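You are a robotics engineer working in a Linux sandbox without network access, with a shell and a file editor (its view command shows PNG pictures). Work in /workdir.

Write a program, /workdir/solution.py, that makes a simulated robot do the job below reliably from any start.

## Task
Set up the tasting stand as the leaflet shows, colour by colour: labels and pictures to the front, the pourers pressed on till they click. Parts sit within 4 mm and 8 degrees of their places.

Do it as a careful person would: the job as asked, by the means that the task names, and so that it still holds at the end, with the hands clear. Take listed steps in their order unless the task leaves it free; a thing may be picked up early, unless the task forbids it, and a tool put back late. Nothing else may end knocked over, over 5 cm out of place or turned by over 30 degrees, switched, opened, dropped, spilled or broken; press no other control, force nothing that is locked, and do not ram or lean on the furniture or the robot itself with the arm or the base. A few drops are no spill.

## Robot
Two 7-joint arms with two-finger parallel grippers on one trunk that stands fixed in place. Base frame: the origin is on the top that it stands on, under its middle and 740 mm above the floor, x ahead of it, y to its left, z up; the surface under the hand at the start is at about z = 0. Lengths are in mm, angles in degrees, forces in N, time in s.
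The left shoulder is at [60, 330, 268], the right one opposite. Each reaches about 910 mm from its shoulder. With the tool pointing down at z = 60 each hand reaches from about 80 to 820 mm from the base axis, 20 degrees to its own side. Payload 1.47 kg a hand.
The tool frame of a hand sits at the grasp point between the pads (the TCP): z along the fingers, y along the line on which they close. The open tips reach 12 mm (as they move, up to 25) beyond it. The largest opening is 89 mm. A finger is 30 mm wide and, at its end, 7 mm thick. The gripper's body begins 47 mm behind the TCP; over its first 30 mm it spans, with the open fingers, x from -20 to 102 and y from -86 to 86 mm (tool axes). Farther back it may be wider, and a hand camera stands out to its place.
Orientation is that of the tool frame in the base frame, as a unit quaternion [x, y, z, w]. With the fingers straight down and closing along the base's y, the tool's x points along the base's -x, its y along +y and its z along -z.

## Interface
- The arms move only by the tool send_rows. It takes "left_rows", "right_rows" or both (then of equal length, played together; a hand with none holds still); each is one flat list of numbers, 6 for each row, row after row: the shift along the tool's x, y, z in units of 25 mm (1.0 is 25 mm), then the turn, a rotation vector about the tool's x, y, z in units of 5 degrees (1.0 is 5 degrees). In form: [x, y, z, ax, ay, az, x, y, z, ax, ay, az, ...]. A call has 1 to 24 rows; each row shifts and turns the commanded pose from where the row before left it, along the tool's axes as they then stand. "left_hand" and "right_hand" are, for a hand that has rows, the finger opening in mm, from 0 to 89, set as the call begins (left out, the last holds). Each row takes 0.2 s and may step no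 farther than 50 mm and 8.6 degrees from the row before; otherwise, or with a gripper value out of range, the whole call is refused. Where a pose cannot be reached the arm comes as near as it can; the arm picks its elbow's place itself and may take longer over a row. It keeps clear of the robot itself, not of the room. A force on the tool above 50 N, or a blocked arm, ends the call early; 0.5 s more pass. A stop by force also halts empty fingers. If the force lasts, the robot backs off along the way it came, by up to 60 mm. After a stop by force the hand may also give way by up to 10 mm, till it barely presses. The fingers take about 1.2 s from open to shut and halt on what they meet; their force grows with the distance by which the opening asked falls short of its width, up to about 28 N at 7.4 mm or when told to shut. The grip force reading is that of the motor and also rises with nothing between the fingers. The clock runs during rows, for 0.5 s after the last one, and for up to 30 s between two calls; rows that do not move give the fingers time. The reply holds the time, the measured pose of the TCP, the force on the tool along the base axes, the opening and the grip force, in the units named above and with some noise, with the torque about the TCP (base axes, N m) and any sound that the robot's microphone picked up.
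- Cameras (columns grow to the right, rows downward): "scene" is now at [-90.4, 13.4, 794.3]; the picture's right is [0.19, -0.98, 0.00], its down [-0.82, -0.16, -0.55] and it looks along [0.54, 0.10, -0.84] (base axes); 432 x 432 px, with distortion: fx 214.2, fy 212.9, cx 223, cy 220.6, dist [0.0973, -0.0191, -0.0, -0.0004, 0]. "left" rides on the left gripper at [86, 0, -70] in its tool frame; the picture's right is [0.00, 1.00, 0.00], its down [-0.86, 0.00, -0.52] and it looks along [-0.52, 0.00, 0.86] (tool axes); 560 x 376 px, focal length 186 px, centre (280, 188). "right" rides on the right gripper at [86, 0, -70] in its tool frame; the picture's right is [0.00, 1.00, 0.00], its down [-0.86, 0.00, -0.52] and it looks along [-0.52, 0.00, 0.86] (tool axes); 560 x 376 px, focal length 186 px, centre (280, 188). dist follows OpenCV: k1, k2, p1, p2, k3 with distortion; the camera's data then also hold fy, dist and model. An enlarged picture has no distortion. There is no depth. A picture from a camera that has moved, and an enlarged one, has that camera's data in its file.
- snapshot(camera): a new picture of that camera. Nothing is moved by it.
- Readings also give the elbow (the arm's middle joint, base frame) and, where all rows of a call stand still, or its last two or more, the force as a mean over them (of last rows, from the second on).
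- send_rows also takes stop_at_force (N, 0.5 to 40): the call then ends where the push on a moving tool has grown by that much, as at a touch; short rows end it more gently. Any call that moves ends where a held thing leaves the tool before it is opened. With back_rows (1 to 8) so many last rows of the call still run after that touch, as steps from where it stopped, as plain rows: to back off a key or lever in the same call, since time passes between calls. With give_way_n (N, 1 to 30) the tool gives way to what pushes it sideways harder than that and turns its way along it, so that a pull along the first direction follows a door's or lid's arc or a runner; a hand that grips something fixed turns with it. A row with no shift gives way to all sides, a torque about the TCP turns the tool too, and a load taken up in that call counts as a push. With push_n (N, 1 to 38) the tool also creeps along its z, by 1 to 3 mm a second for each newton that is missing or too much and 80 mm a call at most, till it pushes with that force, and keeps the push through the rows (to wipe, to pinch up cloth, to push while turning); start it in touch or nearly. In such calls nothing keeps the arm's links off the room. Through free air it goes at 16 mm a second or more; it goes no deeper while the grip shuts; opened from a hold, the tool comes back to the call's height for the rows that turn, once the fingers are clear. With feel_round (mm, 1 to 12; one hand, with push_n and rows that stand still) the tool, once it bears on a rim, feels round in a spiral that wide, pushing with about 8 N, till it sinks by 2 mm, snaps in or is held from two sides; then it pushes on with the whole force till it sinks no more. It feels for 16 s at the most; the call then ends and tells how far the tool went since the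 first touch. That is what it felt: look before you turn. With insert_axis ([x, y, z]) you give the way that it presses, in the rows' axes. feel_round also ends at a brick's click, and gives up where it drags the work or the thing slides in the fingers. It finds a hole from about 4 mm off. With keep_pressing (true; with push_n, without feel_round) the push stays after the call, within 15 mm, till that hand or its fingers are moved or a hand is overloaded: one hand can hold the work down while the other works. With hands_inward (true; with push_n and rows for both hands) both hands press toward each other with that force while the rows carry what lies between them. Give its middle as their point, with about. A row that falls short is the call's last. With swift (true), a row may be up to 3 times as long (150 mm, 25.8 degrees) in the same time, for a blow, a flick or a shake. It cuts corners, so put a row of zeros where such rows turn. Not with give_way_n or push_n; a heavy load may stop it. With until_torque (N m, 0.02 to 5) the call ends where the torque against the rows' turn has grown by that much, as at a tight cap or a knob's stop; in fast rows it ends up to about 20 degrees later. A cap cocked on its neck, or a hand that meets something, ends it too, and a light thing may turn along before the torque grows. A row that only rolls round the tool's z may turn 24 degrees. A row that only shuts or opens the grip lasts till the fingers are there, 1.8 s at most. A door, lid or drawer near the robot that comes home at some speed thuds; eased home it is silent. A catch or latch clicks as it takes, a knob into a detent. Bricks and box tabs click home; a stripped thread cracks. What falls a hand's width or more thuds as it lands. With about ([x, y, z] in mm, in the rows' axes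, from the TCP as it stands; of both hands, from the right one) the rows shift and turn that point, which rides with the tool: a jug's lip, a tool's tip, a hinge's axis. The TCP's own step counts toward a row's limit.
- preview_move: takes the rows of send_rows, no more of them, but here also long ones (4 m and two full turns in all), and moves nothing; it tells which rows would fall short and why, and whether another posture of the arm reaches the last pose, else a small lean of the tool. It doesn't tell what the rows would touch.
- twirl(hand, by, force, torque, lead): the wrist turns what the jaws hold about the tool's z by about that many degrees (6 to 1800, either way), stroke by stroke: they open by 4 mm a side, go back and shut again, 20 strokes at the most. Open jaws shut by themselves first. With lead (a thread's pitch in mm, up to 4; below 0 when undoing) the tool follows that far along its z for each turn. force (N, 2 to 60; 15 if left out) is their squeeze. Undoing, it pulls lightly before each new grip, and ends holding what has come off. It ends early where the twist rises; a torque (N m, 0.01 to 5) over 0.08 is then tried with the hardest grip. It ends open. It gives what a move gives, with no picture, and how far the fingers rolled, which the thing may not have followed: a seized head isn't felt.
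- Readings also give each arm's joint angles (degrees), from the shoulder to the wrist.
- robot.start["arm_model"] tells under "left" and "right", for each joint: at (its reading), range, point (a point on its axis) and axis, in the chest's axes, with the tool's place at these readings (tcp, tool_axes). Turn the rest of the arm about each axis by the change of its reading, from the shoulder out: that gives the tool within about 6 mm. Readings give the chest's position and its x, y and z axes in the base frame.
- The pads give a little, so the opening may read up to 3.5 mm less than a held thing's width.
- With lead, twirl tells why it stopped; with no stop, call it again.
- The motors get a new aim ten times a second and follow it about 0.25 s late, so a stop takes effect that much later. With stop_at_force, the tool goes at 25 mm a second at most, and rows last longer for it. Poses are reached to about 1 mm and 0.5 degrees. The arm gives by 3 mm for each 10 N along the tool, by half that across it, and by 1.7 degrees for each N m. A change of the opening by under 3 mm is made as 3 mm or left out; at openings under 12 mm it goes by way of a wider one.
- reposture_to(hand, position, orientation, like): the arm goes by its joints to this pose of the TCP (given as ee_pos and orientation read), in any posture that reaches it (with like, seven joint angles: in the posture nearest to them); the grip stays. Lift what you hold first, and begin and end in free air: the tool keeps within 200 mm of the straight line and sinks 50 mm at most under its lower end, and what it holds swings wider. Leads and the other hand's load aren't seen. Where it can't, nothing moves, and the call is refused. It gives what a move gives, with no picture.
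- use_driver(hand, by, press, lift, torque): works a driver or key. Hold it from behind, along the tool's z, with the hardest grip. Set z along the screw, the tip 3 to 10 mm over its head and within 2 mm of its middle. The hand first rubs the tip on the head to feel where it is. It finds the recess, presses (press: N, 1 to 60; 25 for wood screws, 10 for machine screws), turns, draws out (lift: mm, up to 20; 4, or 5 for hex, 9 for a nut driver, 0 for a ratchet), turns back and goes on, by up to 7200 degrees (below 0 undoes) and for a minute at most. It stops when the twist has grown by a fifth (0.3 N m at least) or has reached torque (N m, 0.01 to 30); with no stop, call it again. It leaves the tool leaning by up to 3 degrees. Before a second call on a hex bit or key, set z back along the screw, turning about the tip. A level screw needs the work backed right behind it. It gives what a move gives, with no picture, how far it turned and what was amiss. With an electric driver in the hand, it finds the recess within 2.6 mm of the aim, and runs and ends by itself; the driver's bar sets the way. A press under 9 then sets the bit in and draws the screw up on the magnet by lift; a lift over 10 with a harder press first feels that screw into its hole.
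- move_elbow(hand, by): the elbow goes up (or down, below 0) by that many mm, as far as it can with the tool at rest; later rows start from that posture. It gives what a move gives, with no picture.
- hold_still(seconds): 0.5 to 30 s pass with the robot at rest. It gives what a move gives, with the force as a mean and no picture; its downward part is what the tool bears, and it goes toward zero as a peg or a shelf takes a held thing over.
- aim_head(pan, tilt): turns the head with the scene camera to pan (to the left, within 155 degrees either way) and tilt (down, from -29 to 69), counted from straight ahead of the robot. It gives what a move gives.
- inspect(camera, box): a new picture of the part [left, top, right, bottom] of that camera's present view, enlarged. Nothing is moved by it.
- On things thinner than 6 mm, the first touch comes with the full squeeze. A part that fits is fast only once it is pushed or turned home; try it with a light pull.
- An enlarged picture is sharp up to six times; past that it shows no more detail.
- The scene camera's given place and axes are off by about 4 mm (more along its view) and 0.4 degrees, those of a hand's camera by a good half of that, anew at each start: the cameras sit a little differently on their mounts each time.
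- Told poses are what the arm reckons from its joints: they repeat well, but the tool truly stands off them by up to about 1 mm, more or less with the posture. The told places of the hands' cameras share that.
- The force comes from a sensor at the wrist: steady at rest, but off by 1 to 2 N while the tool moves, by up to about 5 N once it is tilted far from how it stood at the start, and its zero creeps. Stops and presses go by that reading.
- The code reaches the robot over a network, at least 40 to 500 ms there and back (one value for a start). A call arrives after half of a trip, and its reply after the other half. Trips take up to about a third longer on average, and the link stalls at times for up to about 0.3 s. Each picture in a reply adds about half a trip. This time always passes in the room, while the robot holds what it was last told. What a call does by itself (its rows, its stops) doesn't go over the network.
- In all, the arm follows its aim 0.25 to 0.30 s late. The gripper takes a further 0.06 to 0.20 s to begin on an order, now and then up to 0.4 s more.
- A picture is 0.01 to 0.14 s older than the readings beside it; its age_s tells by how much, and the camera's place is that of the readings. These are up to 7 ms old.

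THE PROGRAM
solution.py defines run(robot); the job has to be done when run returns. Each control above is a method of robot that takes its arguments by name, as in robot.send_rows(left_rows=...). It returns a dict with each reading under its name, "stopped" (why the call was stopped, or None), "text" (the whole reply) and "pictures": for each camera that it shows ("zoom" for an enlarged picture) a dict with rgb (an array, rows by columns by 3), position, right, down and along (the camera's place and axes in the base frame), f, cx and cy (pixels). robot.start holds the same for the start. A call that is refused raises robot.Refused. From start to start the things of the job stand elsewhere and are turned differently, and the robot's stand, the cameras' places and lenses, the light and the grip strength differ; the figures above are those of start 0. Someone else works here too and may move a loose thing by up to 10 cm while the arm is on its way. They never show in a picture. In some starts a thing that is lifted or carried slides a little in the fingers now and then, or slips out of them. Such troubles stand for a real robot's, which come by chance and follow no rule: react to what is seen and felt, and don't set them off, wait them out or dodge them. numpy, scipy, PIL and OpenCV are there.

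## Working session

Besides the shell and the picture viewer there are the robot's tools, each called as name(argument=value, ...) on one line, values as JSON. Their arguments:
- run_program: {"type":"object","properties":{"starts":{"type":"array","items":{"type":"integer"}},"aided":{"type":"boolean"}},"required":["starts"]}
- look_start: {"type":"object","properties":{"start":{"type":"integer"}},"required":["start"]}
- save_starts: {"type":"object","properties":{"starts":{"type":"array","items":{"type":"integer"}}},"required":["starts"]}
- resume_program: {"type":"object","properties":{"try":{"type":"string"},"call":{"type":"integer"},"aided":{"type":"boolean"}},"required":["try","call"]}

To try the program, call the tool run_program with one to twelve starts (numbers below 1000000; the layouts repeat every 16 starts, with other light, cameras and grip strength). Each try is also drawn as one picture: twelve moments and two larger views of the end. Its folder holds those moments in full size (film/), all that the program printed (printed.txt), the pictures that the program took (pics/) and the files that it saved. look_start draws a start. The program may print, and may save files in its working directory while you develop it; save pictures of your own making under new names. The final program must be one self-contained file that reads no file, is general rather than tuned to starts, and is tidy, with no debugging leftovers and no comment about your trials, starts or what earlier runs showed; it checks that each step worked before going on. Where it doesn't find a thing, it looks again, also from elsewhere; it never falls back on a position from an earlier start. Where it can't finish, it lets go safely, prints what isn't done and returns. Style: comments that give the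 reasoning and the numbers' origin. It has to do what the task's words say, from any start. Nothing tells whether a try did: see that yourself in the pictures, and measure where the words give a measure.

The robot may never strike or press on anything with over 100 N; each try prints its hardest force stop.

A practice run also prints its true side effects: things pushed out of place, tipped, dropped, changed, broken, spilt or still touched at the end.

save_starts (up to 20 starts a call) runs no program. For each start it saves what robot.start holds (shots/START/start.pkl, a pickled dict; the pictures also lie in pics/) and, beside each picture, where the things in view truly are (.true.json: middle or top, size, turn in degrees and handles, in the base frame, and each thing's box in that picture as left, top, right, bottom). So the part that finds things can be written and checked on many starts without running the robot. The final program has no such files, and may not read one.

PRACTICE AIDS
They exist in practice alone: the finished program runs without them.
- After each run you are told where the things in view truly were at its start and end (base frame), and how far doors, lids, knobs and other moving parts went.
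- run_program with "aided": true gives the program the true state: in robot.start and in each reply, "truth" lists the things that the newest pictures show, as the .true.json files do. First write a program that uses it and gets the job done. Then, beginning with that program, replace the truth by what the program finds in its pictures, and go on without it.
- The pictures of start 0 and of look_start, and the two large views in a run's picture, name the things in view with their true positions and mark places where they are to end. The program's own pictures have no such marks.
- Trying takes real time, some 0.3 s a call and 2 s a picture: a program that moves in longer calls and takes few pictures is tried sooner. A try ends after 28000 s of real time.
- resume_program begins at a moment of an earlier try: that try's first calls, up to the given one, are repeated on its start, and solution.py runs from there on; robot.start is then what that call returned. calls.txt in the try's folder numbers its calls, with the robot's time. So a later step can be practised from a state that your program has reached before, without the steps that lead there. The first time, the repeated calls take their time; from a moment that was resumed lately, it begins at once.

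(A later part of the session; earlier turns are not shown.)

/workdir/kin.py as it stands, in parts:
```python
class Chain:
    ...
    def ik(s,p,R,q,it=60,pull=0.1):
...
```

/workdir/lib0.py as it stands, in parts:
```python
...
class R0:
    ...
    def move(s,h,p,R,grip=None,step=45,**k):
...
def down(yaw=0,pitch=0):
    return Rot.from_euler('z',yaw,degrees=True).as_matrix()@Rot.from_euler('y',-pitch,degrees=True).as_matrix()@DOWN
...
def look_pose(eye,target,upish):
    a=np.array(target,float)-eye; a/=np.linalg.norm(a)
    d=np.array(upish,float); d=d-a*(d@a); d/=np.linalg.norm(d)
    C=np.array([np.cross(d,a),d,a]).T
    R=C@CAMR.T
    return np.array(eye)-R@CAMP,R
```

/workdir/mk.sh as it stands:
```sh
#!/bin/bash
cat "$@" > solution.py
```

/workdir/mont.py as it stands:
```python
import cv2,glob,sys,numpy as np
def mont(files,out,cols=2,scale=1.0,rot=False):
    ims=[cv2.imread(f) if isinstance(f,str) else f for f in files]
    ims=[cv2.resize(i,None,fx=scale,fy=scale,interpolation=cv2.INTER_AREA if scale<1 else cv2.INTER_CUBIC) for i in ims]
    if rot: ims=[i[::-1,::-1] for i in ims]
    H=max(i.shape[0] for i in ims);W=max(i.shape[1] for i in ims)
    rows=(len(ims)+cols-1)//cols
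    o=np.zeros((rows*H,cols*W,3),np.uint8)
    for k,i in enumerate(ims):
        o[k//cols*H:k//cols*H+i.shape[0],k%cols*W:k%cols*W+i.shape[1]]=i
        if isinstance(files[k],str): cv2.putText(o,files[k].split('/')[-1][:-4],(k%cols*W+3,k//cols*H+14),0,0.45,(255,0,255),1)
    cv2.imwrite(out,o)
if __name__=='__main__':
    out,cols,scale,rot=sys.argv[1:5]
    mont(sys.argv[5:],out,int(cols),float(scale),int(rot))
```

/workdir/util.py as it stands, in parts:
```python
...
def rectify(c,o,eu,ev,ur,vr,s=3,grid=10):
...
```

run_program(starts=[0])

```text
start 0: the program ran to its end; ended at 46 s after 27 calls; force stops 1, the hardest at 64 N; side effects: none; picture: runs/006_start0/film.png
truly, at the start (base frame, mm): tasting stand middle [419.0, 130.0, 19.0], turned -84.0 degrees; yellow sample bottle middle [661.0, 396.0, 18.0], turned -10.0 degrees; yellow liqueur cup middle [513.0, 414.0, 34.0], turned -30.0 degrees; yellow picture tile middle [218.0, -237.0, 30.0], turned -88.0 degrees; orange sample bottle middle [556.0, 580.0, 18.0], turned 99.0 degrees; orange liqueur cup middle [357.0, 333.0, 34.0], turned 146.0 degrees; orange picture tile middle [284.0, -144.0, 30.0], turned -88.0 degrees; green sample bottle middle [429.0, 333.0, 72.0], turned -125.0 degrees; green liqueur cup middle [422.0, 398.0, 34.0], turned 176.0 degrees; green picture tile middle [214.0, -147.0, 30.0], turned -88.0 degrees; blue sample bottle middle [653.0, 346.0, 18.0], turned -5.0 degrees; blue liqueur cup middle [325.0, 435.0, 34.0], turned 76.0 degrees; blue picture tile middle [287.0, -234.0, 30.0], turned -88.0 degrees; black pourer middle [424.0, -138.0, 36.0], turned -88.0 degrees; black pourer middle [427.0, -228.0, 36.0], turned -88.0 degrees; black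 pourer middle [354.0, -141.0, 36.0], turned -88.0 degrees
truly, at the end (base frame, mm): tasting stand middle [419.0, 130.0, 19.0], turned -84.0 degrees; yellow sample bottle middle [661.0, 396.0, 18.0], turned -10.0 degrees; yellow liqueur cup middle [513.0, 414.0, 34.0], turned -30.0 degrees; yellow picture tile middle [218.0, -237.0, 30.0], turned -88.0 degrees; orange sample bottle middle [556.0, 580.0, 18.0], turned 99.0 degrees; orange liqueur cup middle [357.0, 333.0, 34.0], turned 146.0 degrees; orange picture tile middle [284.0, -144.0, 30.0], turned -88.0 degrees; green sample bottle middle [429.0, 333.0, 72.0], turned -125.0 degrees; green liqueur cup middle [422.0, 398.0, 34.0], turned 176.0 degrees; green picture tile middle [214.0, -147.0, 30.0], turned -88.0 degrees; blue sample bottle middle [653.0, 346.0, 18.0], turned -5.0 degrees; blue liqueur cup middle [325.0, 435.0, 34.0], turned 76.0 degrees; blue picture tile middle [287.0, -234.0, 30.0], turned -88.0 degrees; black pourer middle [424.0, -138.0, 36.0], turned -88.0 degrees; black pourer middle [427.0, -228.0, 36.0], turned -88.0 degrees; black pourer middle [354.0, -141.0, 36.0], turned -88.0 degrees
-2.6  178.1  -82.5   96.9   91.1] [0.4]
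refused it found no way there; nothing moved
want [ 44.3   6.7   3.2 109.1 -39.1 111.  -40.5] [0.]
28.1 None [ 38.1   6.7   9.9 109.1 -39.5 111.4 -40.1] fkerr [ 0.2 -0.4  0.4] 0.12 [121.9, 270.0, 552.8] real 34.7
   err [-0.6 -0.1  0.1]
pred [ 35.1  15.1   7.4 114.9 -41.6  98.1 -34. ]
29.3 None [ 39.9  15.1   2.2 114.7 -40.8  97.6 -34.8] fkerr [-0.3 -0.3  0.4] 0.1 [156.1, 247.0, 536.9] real 36.0
   err [ 0.7 -0.1  0.3]
30.5 None [ 42.6   6.6   5.  109.1 -39.2 111.1 -40.5] fkerr [-0.   0.3  0.2] 0.14 [120.1, 269.1, 552.9] real 37.5
want [ -10.1  -20.5   -2.5  140.3   57.3   84.7 -121.5] [0.]
33.2 None [  -9.9  -20.7   -2.6  140.3   57.1   84.4 -121.2] fkerr [-0.3  0.   0.1] 0.1 [6.0, 323.1, 561.1] real 40.4
   err [0.3 0.2 0.2]
pred [ -10.    -3.8   -3.5  139.9   59.6   77.1 -136.2]
34.4 None [  -9.5   -3.6   -4.1  139.8   59.7   77.3 -136.5] fkerr [-0.1  0.   0.3] 0.06 [93.0, 339.3, 563.9] real 41.7
   err [ 0.6  0.3 -0.1]
35.6 None [  -9.   -20.8   -3.5  140.5   57.2   84.2 -121.3] fkerr [0.5 0.  0.5] 0.04 [4.9, 324.9, 560.9] real 43.3
want [ 39.7  -1.7   3.1 112.6 -31.9 101.3 135.6] [0.]
41.4 None [ 28.9  -1.7  13.8 112.6 -31.6 101.2 135.3] fkerr [0.1 0.1 0. ] 0.13 [91.0, 299.0, 562.0] real 50.1
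   err [-0.3 -0.6 -0.5]
pred [ 26.3   5.6  11.2 120.5 -35.1  86.5 140.5]
43.4 None [ 26.1   5.6  11.4 120.5 -35.   86.5 140.2] fkerr [-0.1 -0.1 -0.4] 0.12 [126.9, 286.0, 555.0] real 53.1
   err [-0.4  0.2  0.3]
45.3 None [ 28.5  -1.7  14.1 112.5 -31.6 101.2 135.2] fkerr [0.4 0.2 0.2] 0.07 [90.9, 299.0, 562.0] real 55.6
clock: 43.4
left_ee_pos: [429.6, 220.2, 200.3]
left_orientation: [0.654, 0.653, 0.269, -0.271]
left_force: [-0.1, -1.1, -1.3]
left_ft_torque: [0.25, -0.02, -0.02]
left_grip_width: 88.8
left_finger_force: 0.0
left_joint angles: [26.1, 5.6, 11.4, 120.5, -35.0, 86.5, 140.2]
left_elbow: [126.9, 286.0, 555.0]
right_ee_pos: [267.1, -422.2, 347.0]
right_orientation: [-0.018, 1.0, -0.011, -0.004]
right_force: [-0.8, 3.2, 0.7]
right_ft_torque: [-0.33, -0.11, -0.01]
right_grip_width: 79.5
right_finger_force: 0.0
right_joint angles: [-50.7, -52.2, 15.5, 136.0, 11.0, 94.6, 138.0]
right_elbow: [-56.1, -166.0, 487.9]
left joints allow a turn about the tool's z of: [310.0, -30.0]
chest position: [0.1, 0.1, 268.1]
chest axes: [[1.0, 0.0, 0.0], [0.0, 1.0, 0.0], [0.0, 0.0, 1.0]]
head pan, tilt: [10.9, 56.9]
stops so far: 1, the hardest at 64 N
0.5627310276031494
0.5367357730865479
0.4262270927429199
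/workdir/runs/006_start0 2
```

```bash
cd /workdir; head -60 runs/006_start0/printed.txt
```

```text
3.0 None [  35.9  -15.5   -0.2  108.2    0.    87.2 -144.3] fkerr [ 0.4  0.1 -0.2] 0.07 [37.1, 346.0, 564.2] real 3.9
want [  0.  -25.7   0.  116.6   0.   89.1 -90. ] [0.]
4.8 None [  1.2 -25.6  -1.2 116.5  -0.2  89.1 -89.9] fkerr [0.4 0.1 0.1] 0.03 [-18.8, 332.9, 555.0] real 6.3
   err [0.1 1.2 0.2]
pred [  0.4 -20.8  -3.  129.1  -1.1  71.7 -92.1]
6.0 None [  0.8 -20.7  -3.3 128.9  -1.3  72.  -91.8] fkerr [ 0.  -0.   0.5] 0.02 [6.0, 333.9, 561.0] real 7.6
   err [-0.2  0.  -0.4]
7.4 None [  2.1 -25.7  -1.5 116.6  -0.8  89.2 -89.2] fkerr [ 0.1  0.4 -0. ] 0.15 [-19.9, 334.0, 555.1] real 9.5
want [  0.  -25.7   0.  116.6   0.   89.1  90. ] [0.]
11.7 None [ -0.4 -25.8   0.2 116.7   0.2  89.1  89.7] fkerr [-0.4  0.1  0.1] 0.06 [-20.0, 329.1, 555.1] real 15.5
   err [-0.2  0.2 -0.1]
pred [ -1.3 -20.8  -1.6 129.1  -0.6  71.7  87.4]
12.9 None [ -1.7 -20.7  -1.3 128.9  -0.4  71.9  87. ] fkerr [-0.2 -0.1  0.2] 0.13 [6.1, 329.9, 561.1] real 16.9
   err [0.3 0.6 0.2]
14.1 None [ -1.2 -26.    0.9 116.8   0.4  89.   89.4] fkerr [-0.   0.2  0.3] 0.06 [-21.2, 327.2, 554.2] real 18.1
want [ 12.3  24.7 -18.8  59.4   5.3 126.9 172.1] [0.1]
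16.6 None [ 12.8  24.5 -19.3  59.7   5.2 126.7 174.9] fkerr [-0.1 -0.5  0.2] 0.06 [226.1, 310.0, 514.0] real 20.7
   err [ 0.   0.2 -0.1]
pred [ 14.9  28.1 -23.9  72.2   6.8 111.7 171.4]
17.8 None [ 12.   27.4 -19.8  72.4   5.2 111.4 172.5] fkerr [-0.2  0.6  0.1] 0.12 [239.0, 309.8, 504.9] real 22.0
   err [-0.3  0.9  0.2]
19.0 None [ 13.2  24.5 -19.8  59.8   5.4 126.6 174.8] fkerr [ 0.2 -0.5  0.1] 0.16 [226.1, 309.1, 514.1] real 23.4
want [-14.4  -4.9  -0.8 114.  -11.8 114.5 -15.8] [0.]
23.5 None [-15.8  -5.1   0.5 114.1 -11.8 114.3 -15.7] fkerr [0.1 0.1 0.2] 0.09 [84.9, 337.0, 565.0] real 28.5
   err [-0.1  0.  -0.3]
pred [-16.7   6.1  -0.5 117.9 -12.2  99.5 -14.4]
24.7 None [-16.4   6.2  -0.8 117.8 -12.2  99.6 -14.2] fkerr [-0.1  0.1 -0. ] 0.16 [139.9, 354.0, 554.0] real 29.9
   err [-0.1  0.2  0.3]
25.9 None [-15.2  -5.2   0.  114.2 -11.8 114.3 -15.7] fkerr [-0.1 -0.1  0.1] 0.1 [85.0, 337.1, 564.9] real 31.2
want [  96.5 -101.    -2.6  178.1  -82.5   96.9   91.1] [0.4]
refused it found no way there; nothing moved
want [ 44.3   6.7   3.2 109.1 -39.1 111.  -40.5] [0.]
28.1 None [ 38.1   6.7   9.9 109.1 -39.5 111.4 -40.1] fkerr [ 0.2 -0.4  0.4] 0.12 [121.9, 270.0, 552.8] real 34.7
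   err [-0.6 -0.1  0.1]
pred [ 35.1  15.1   7.4 114.9 -41.6  98.1 -34. ]
29.3 None [ 39.9  15.1   2.2 114.7 -40.8  97.6 -34.8] fkerr [-0.3 -0.3  0.4] 0.1 [156.1, 247.0, 536.9] real 36.0
   err [ 0.7 -0.1  0.3]
30.5 None [ 42.6   6.6   5.  109.1 -39.2 111.1 -40.5] fkerr [-0.   0.3  0.2] 0.14 [120.1, 269.1, 552.9] real 37.5
want [ -10.1  -20.5   -2.5  140.3   57.3   84.7 -121.5] [0.]
33.2 None [  -9.9  -20.7   -2.6  140.3   57.1   84.4 -121.2] fkerr [-0.3  0.   0.1] 0.1 [6.0, 323.1, 561.1] real 40.4
   err [0.3 0.2 0.2]
pred [ -10.    -3.8   -3.5  139.9   59.6   77.1 -136.2]
34.4 None [  -9.5   -3.6   -4.1  139.8   59.7   77.3 -136.5] fkerr [-0.1  0.   0.3] 0.06 [93.0, 339.3, 563.9] real 41.7
   err [ 0.6  0.3 -0.1]
35.6 None [  -9.   -20.8   -3.5  140.5   57.2   84.2 -121.3] fkerr [0.5 0.  0.5] 0.04 [4.9, 324.9, 560.9] real 43.3
want [ 39.7  -1.7   3.1 112.6 -31.9 101.3 135.6] [0.]
41.4 None [ 28.9  -1.7  13.8 112.6 -31.6 101.2 135.3] fkerr [0.1 0.1 0. ] 0.13 [91.0, 299.0, 562.0] real 50.1
   err [-0.3 -0.6 -0.5]
pred [ 26.3   5.6  11.2 120.5 -35.1  86.5 140.5]
43.4 None [ 26.1   5.6  11.4 120.5 -35.   86.5 140.2] fkerr [-0.1 -0.1 -0.4] 0.12 [126.9, 286.0, 555.0] real 53.1
   err [-0.4  0.2  0.3]
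45.3 None [ 28.5  -1.7  14.1 112.5 -31.6 101.2 135.2] fkerr [0.4 0.2 0.2] 0.07 [90.9, 299.0, 562.0] real 55.6
clock: 43.4
left_ee_pos: [429.6, 220.2, 200.3]
left_orientation: [0.654, 0.653, 0.269, -0.271]
left_force: [-0.1, -1.1, -1.3]
left_ft_torque: [0.25, -0.02, -0.02]
left_grip_width: 88.8
left_finger_force: 0.0
left_joint angles: [26.1, 5.6, 11.4, 120.5, -35.0, 86.5, 140.2]
```

View /workdir/runs/006_start0/film.png

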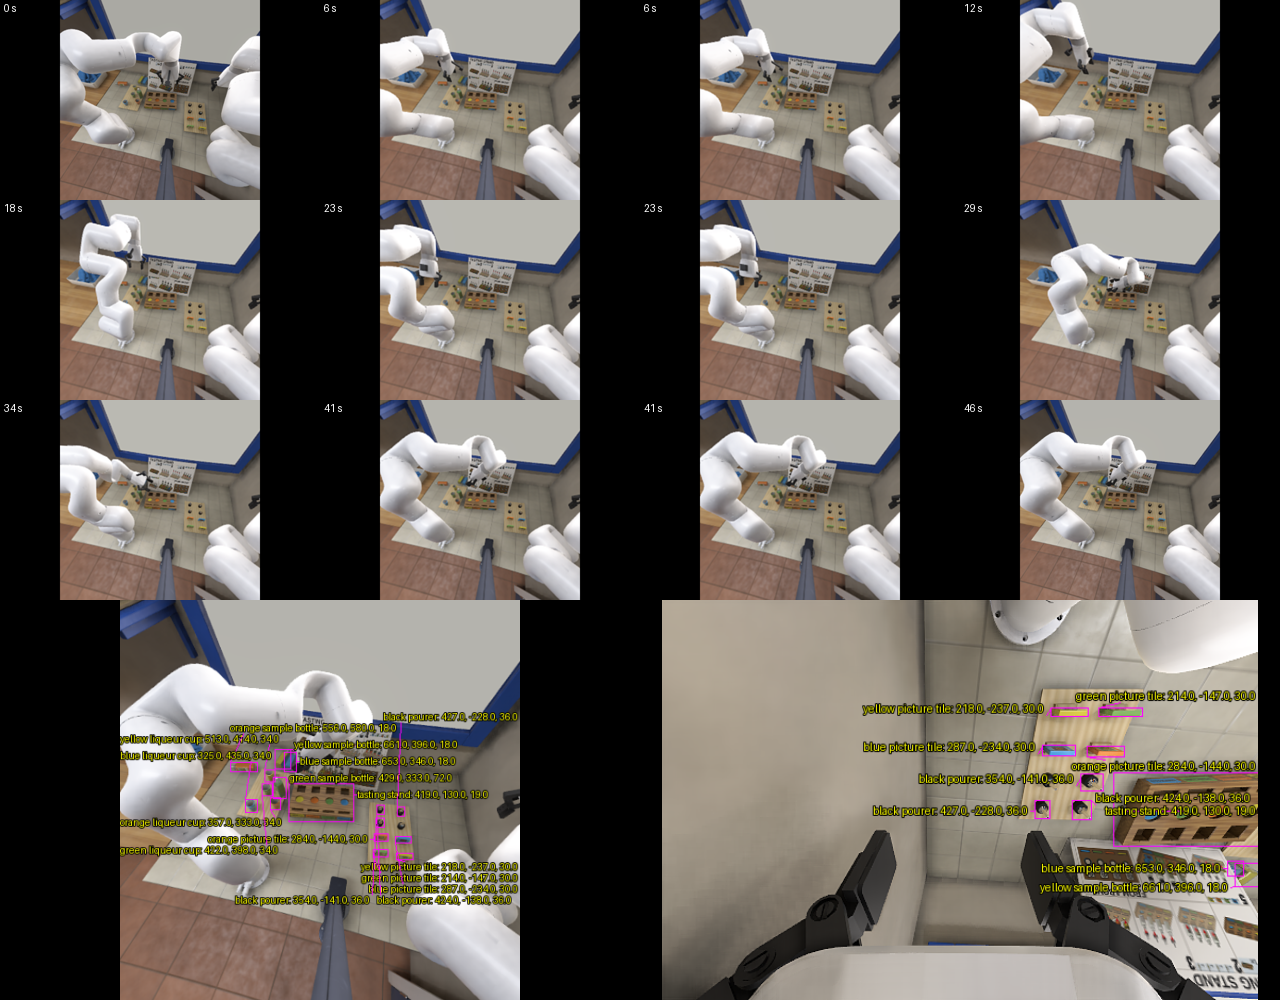

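```bash
cd /workdir; head -3 runs/006_start0/calls.txt; python3 -c "
import pickle,cv2,numpy as np
from mont import mont
ims=[]
for s in range(16):
    st=pickle.load(open(f'shots/{s}/start.pkl','rb'))
    i=st['pictures']['right']['rgb'][::-1,::-1,::-1].copy(); cv2.putText(i,str(s),(5,30),0,1,(255,0,255),2); ims.append(i)
mont(ims,'v/a.png',4,0.75)
"
```

```text
1 2.0 s send_rows
2 3.0 s send_rows
3 4.8 s reposture_to
```

View /workdir/v/a.png

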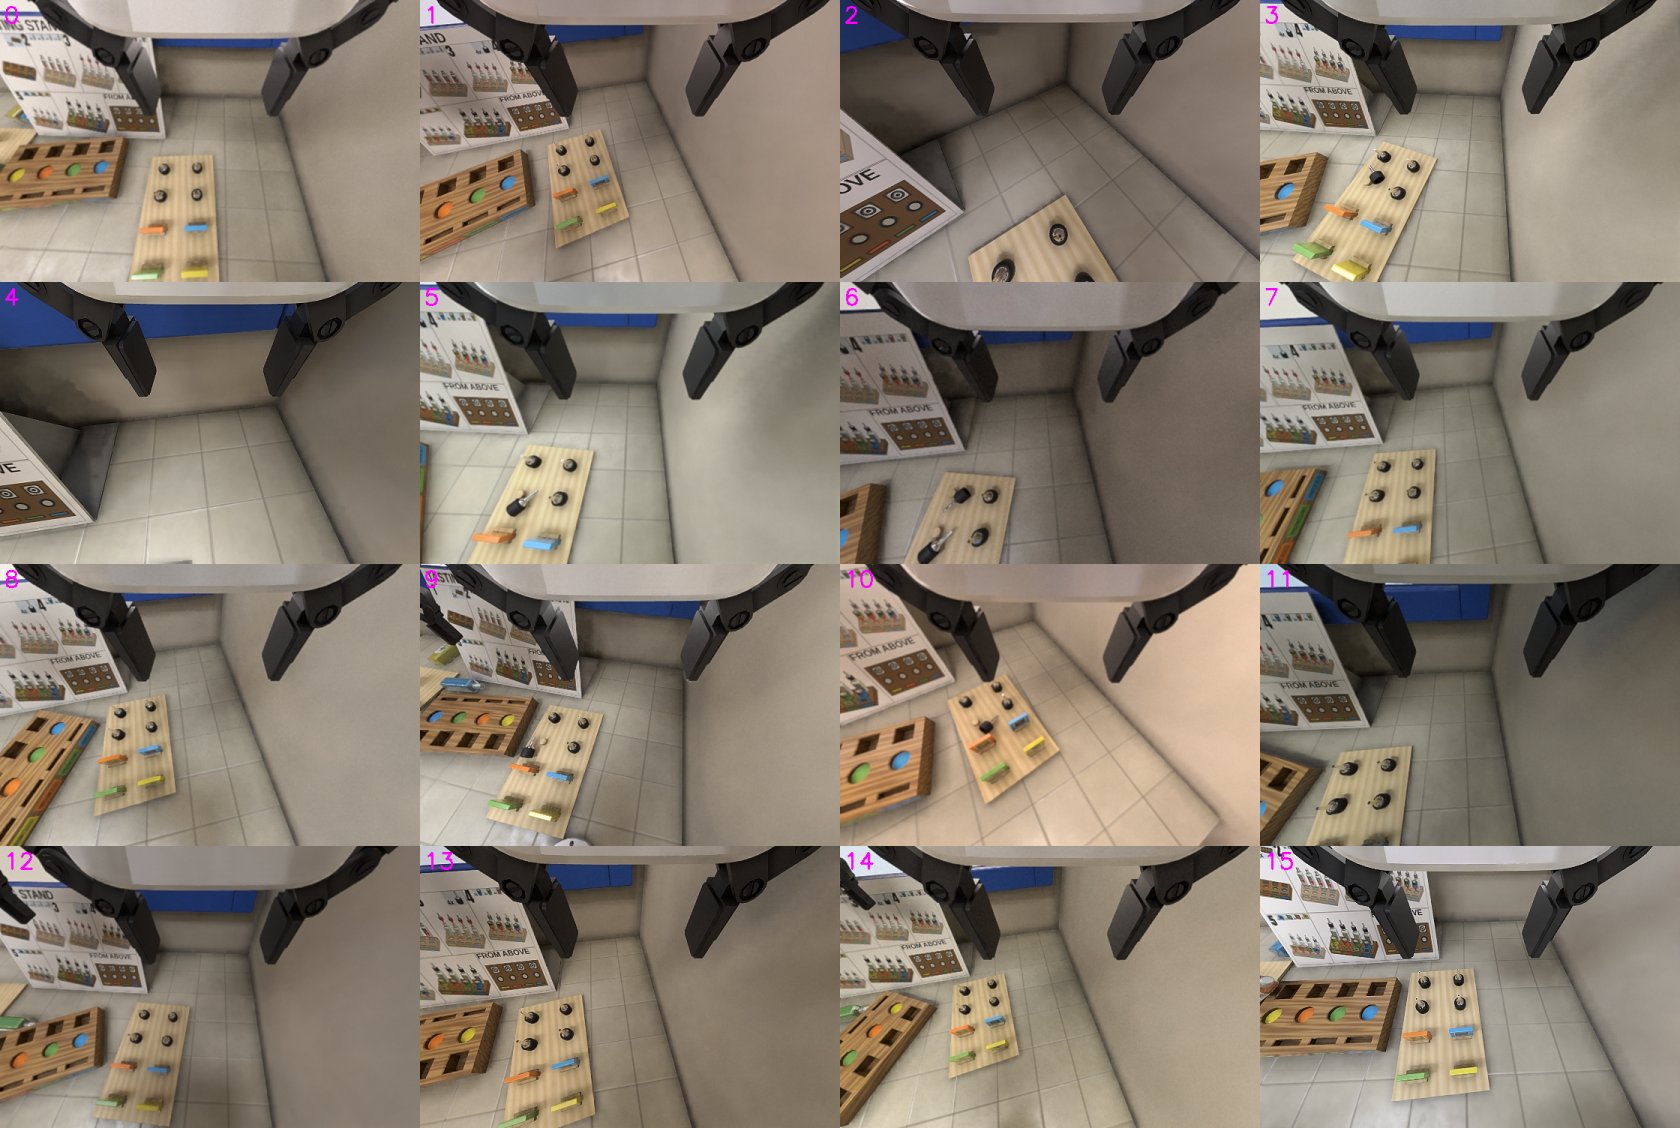

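```bash
cd /workdir; python3 -c "
import pickle,cv2,numpy as np
from mont import mont
from util import *
ims=[]
for s in range(16):
    st=pickle.load(open(f'shots/{s}/start.pkl','rb'))
    i=rectify(st['pictures']['right'],[0,0,0],np.array([0,-1,0]),np.array([-1,0,0]),(-100,900),(-1000,0),s=0.4,grid=100); cv2.putText(i,str(s),(5,30),0,1,(255,0,255),2); ims.append(i)
mont(ims,'v/a.png',4,1)
"
```

```text
(no output)
```

View /workdir/v/a.png

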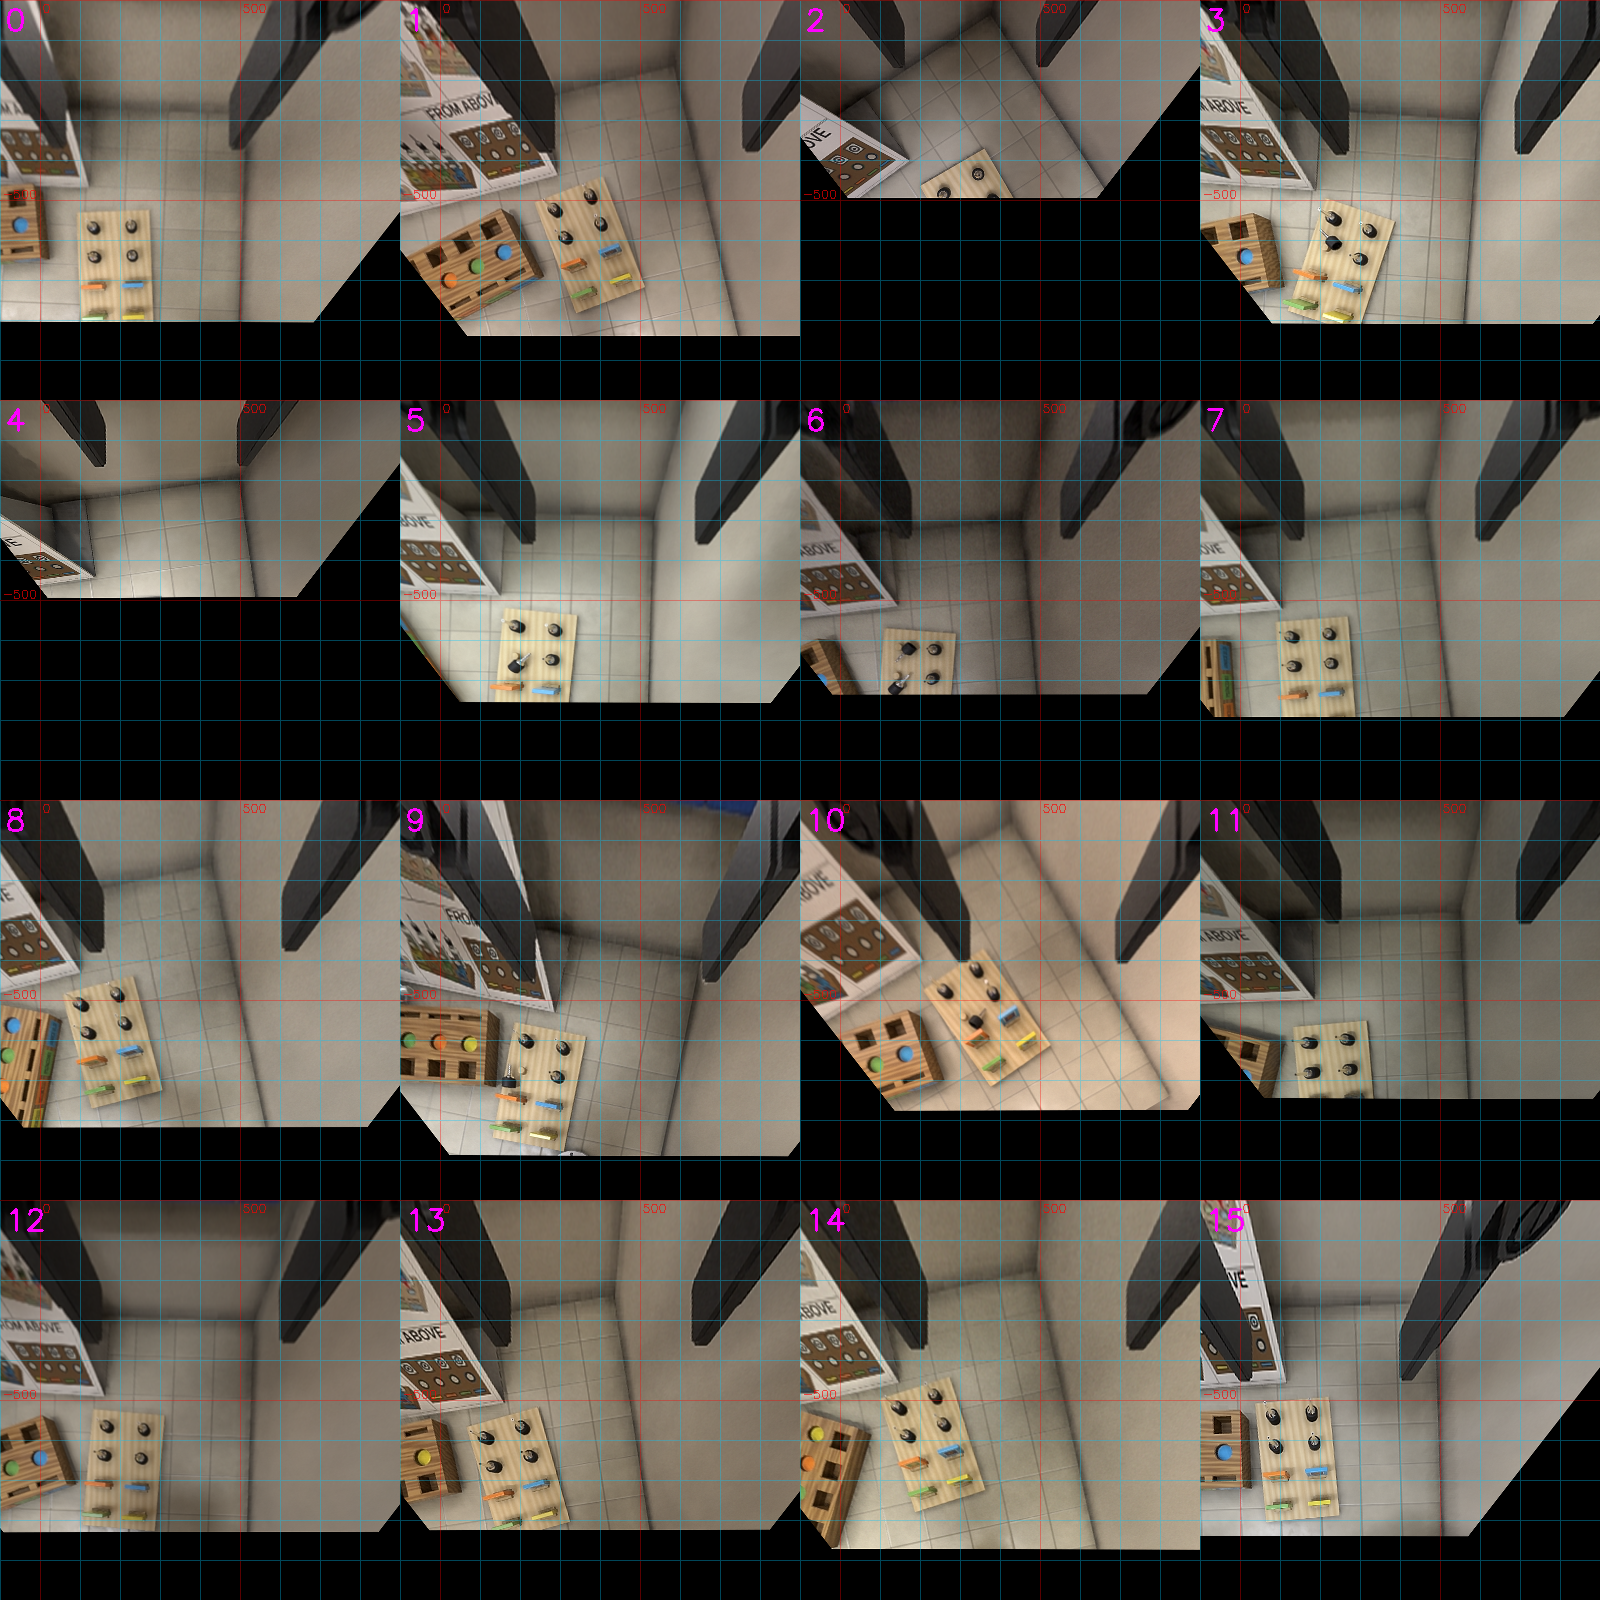

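```bash
cd /workdir; cat > e1.py <<'E'
import json
def run(robot):
    r=R0(robot); truth={}
    def note(o):
        tr=o.get('truth',[]); tr=tr['things'] if isinstance(tr,dict) else tr
        for t in tr: truth[(t['name'],tuple(t['centre']))]=t
    note(robot.start)
    p=r.cmd['right'][0]; r.move('right',[330,-300,390],down(0,0))
    p=r.cmd['left'][0]; r.move('left',[350,p[1]+30,390],down(0,0))
    def view(h,eye,tgt,park=False):
        ch=Chain(robot.start,h); eye=np.array(eye,float)
        sh=np.array([60,330 if h=='left' else -330,0]); out=np.array(tgt)-sh; out[2]=0
        p,R=look_pose(eye,tgt,-out)
        q1,e=ch.ik(p,R,np.radians([0,-10,0,100,0,70,0]))
        try:
            o=robot.reposture_to(hand=h,position=list(p),orientation=list(Rot.from_matrix(R).as_quat()),like=list(np.degrees(q1[0])))
        except robot.Refused as ex: print('refused',h,eye,ex); return
        print(h,eye,o['stopped'],o[h+'_joint angles'],o['clock'])
        if park: return
        note(robot.snapshot(camera=h))
        for box in ([0,0,280,188],[280,0,560,188],[0,130,280,318],[280,130,560,318]):
            note(robot.inspect(camera=h,box=box))
    view('right',[330,-300,470],[370,-300,0],True)
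    view('left',[330,60,450],[350,50,0])
    view('left',[450,200,440],[480,230,0])
    view('left',[330,450,440],[350,470,0])
    view('left',[300,300,450],[300,300,0])
    view('right',[330,-300,450],[330,-300,0])
    view('right',[400,-120,440],[400,-140,0])
    json.dump(list(truth.values()),open('truth.json','w'))
E
./mk.sh lib0.py kin.py e1.py
```

```text
(no output)
```

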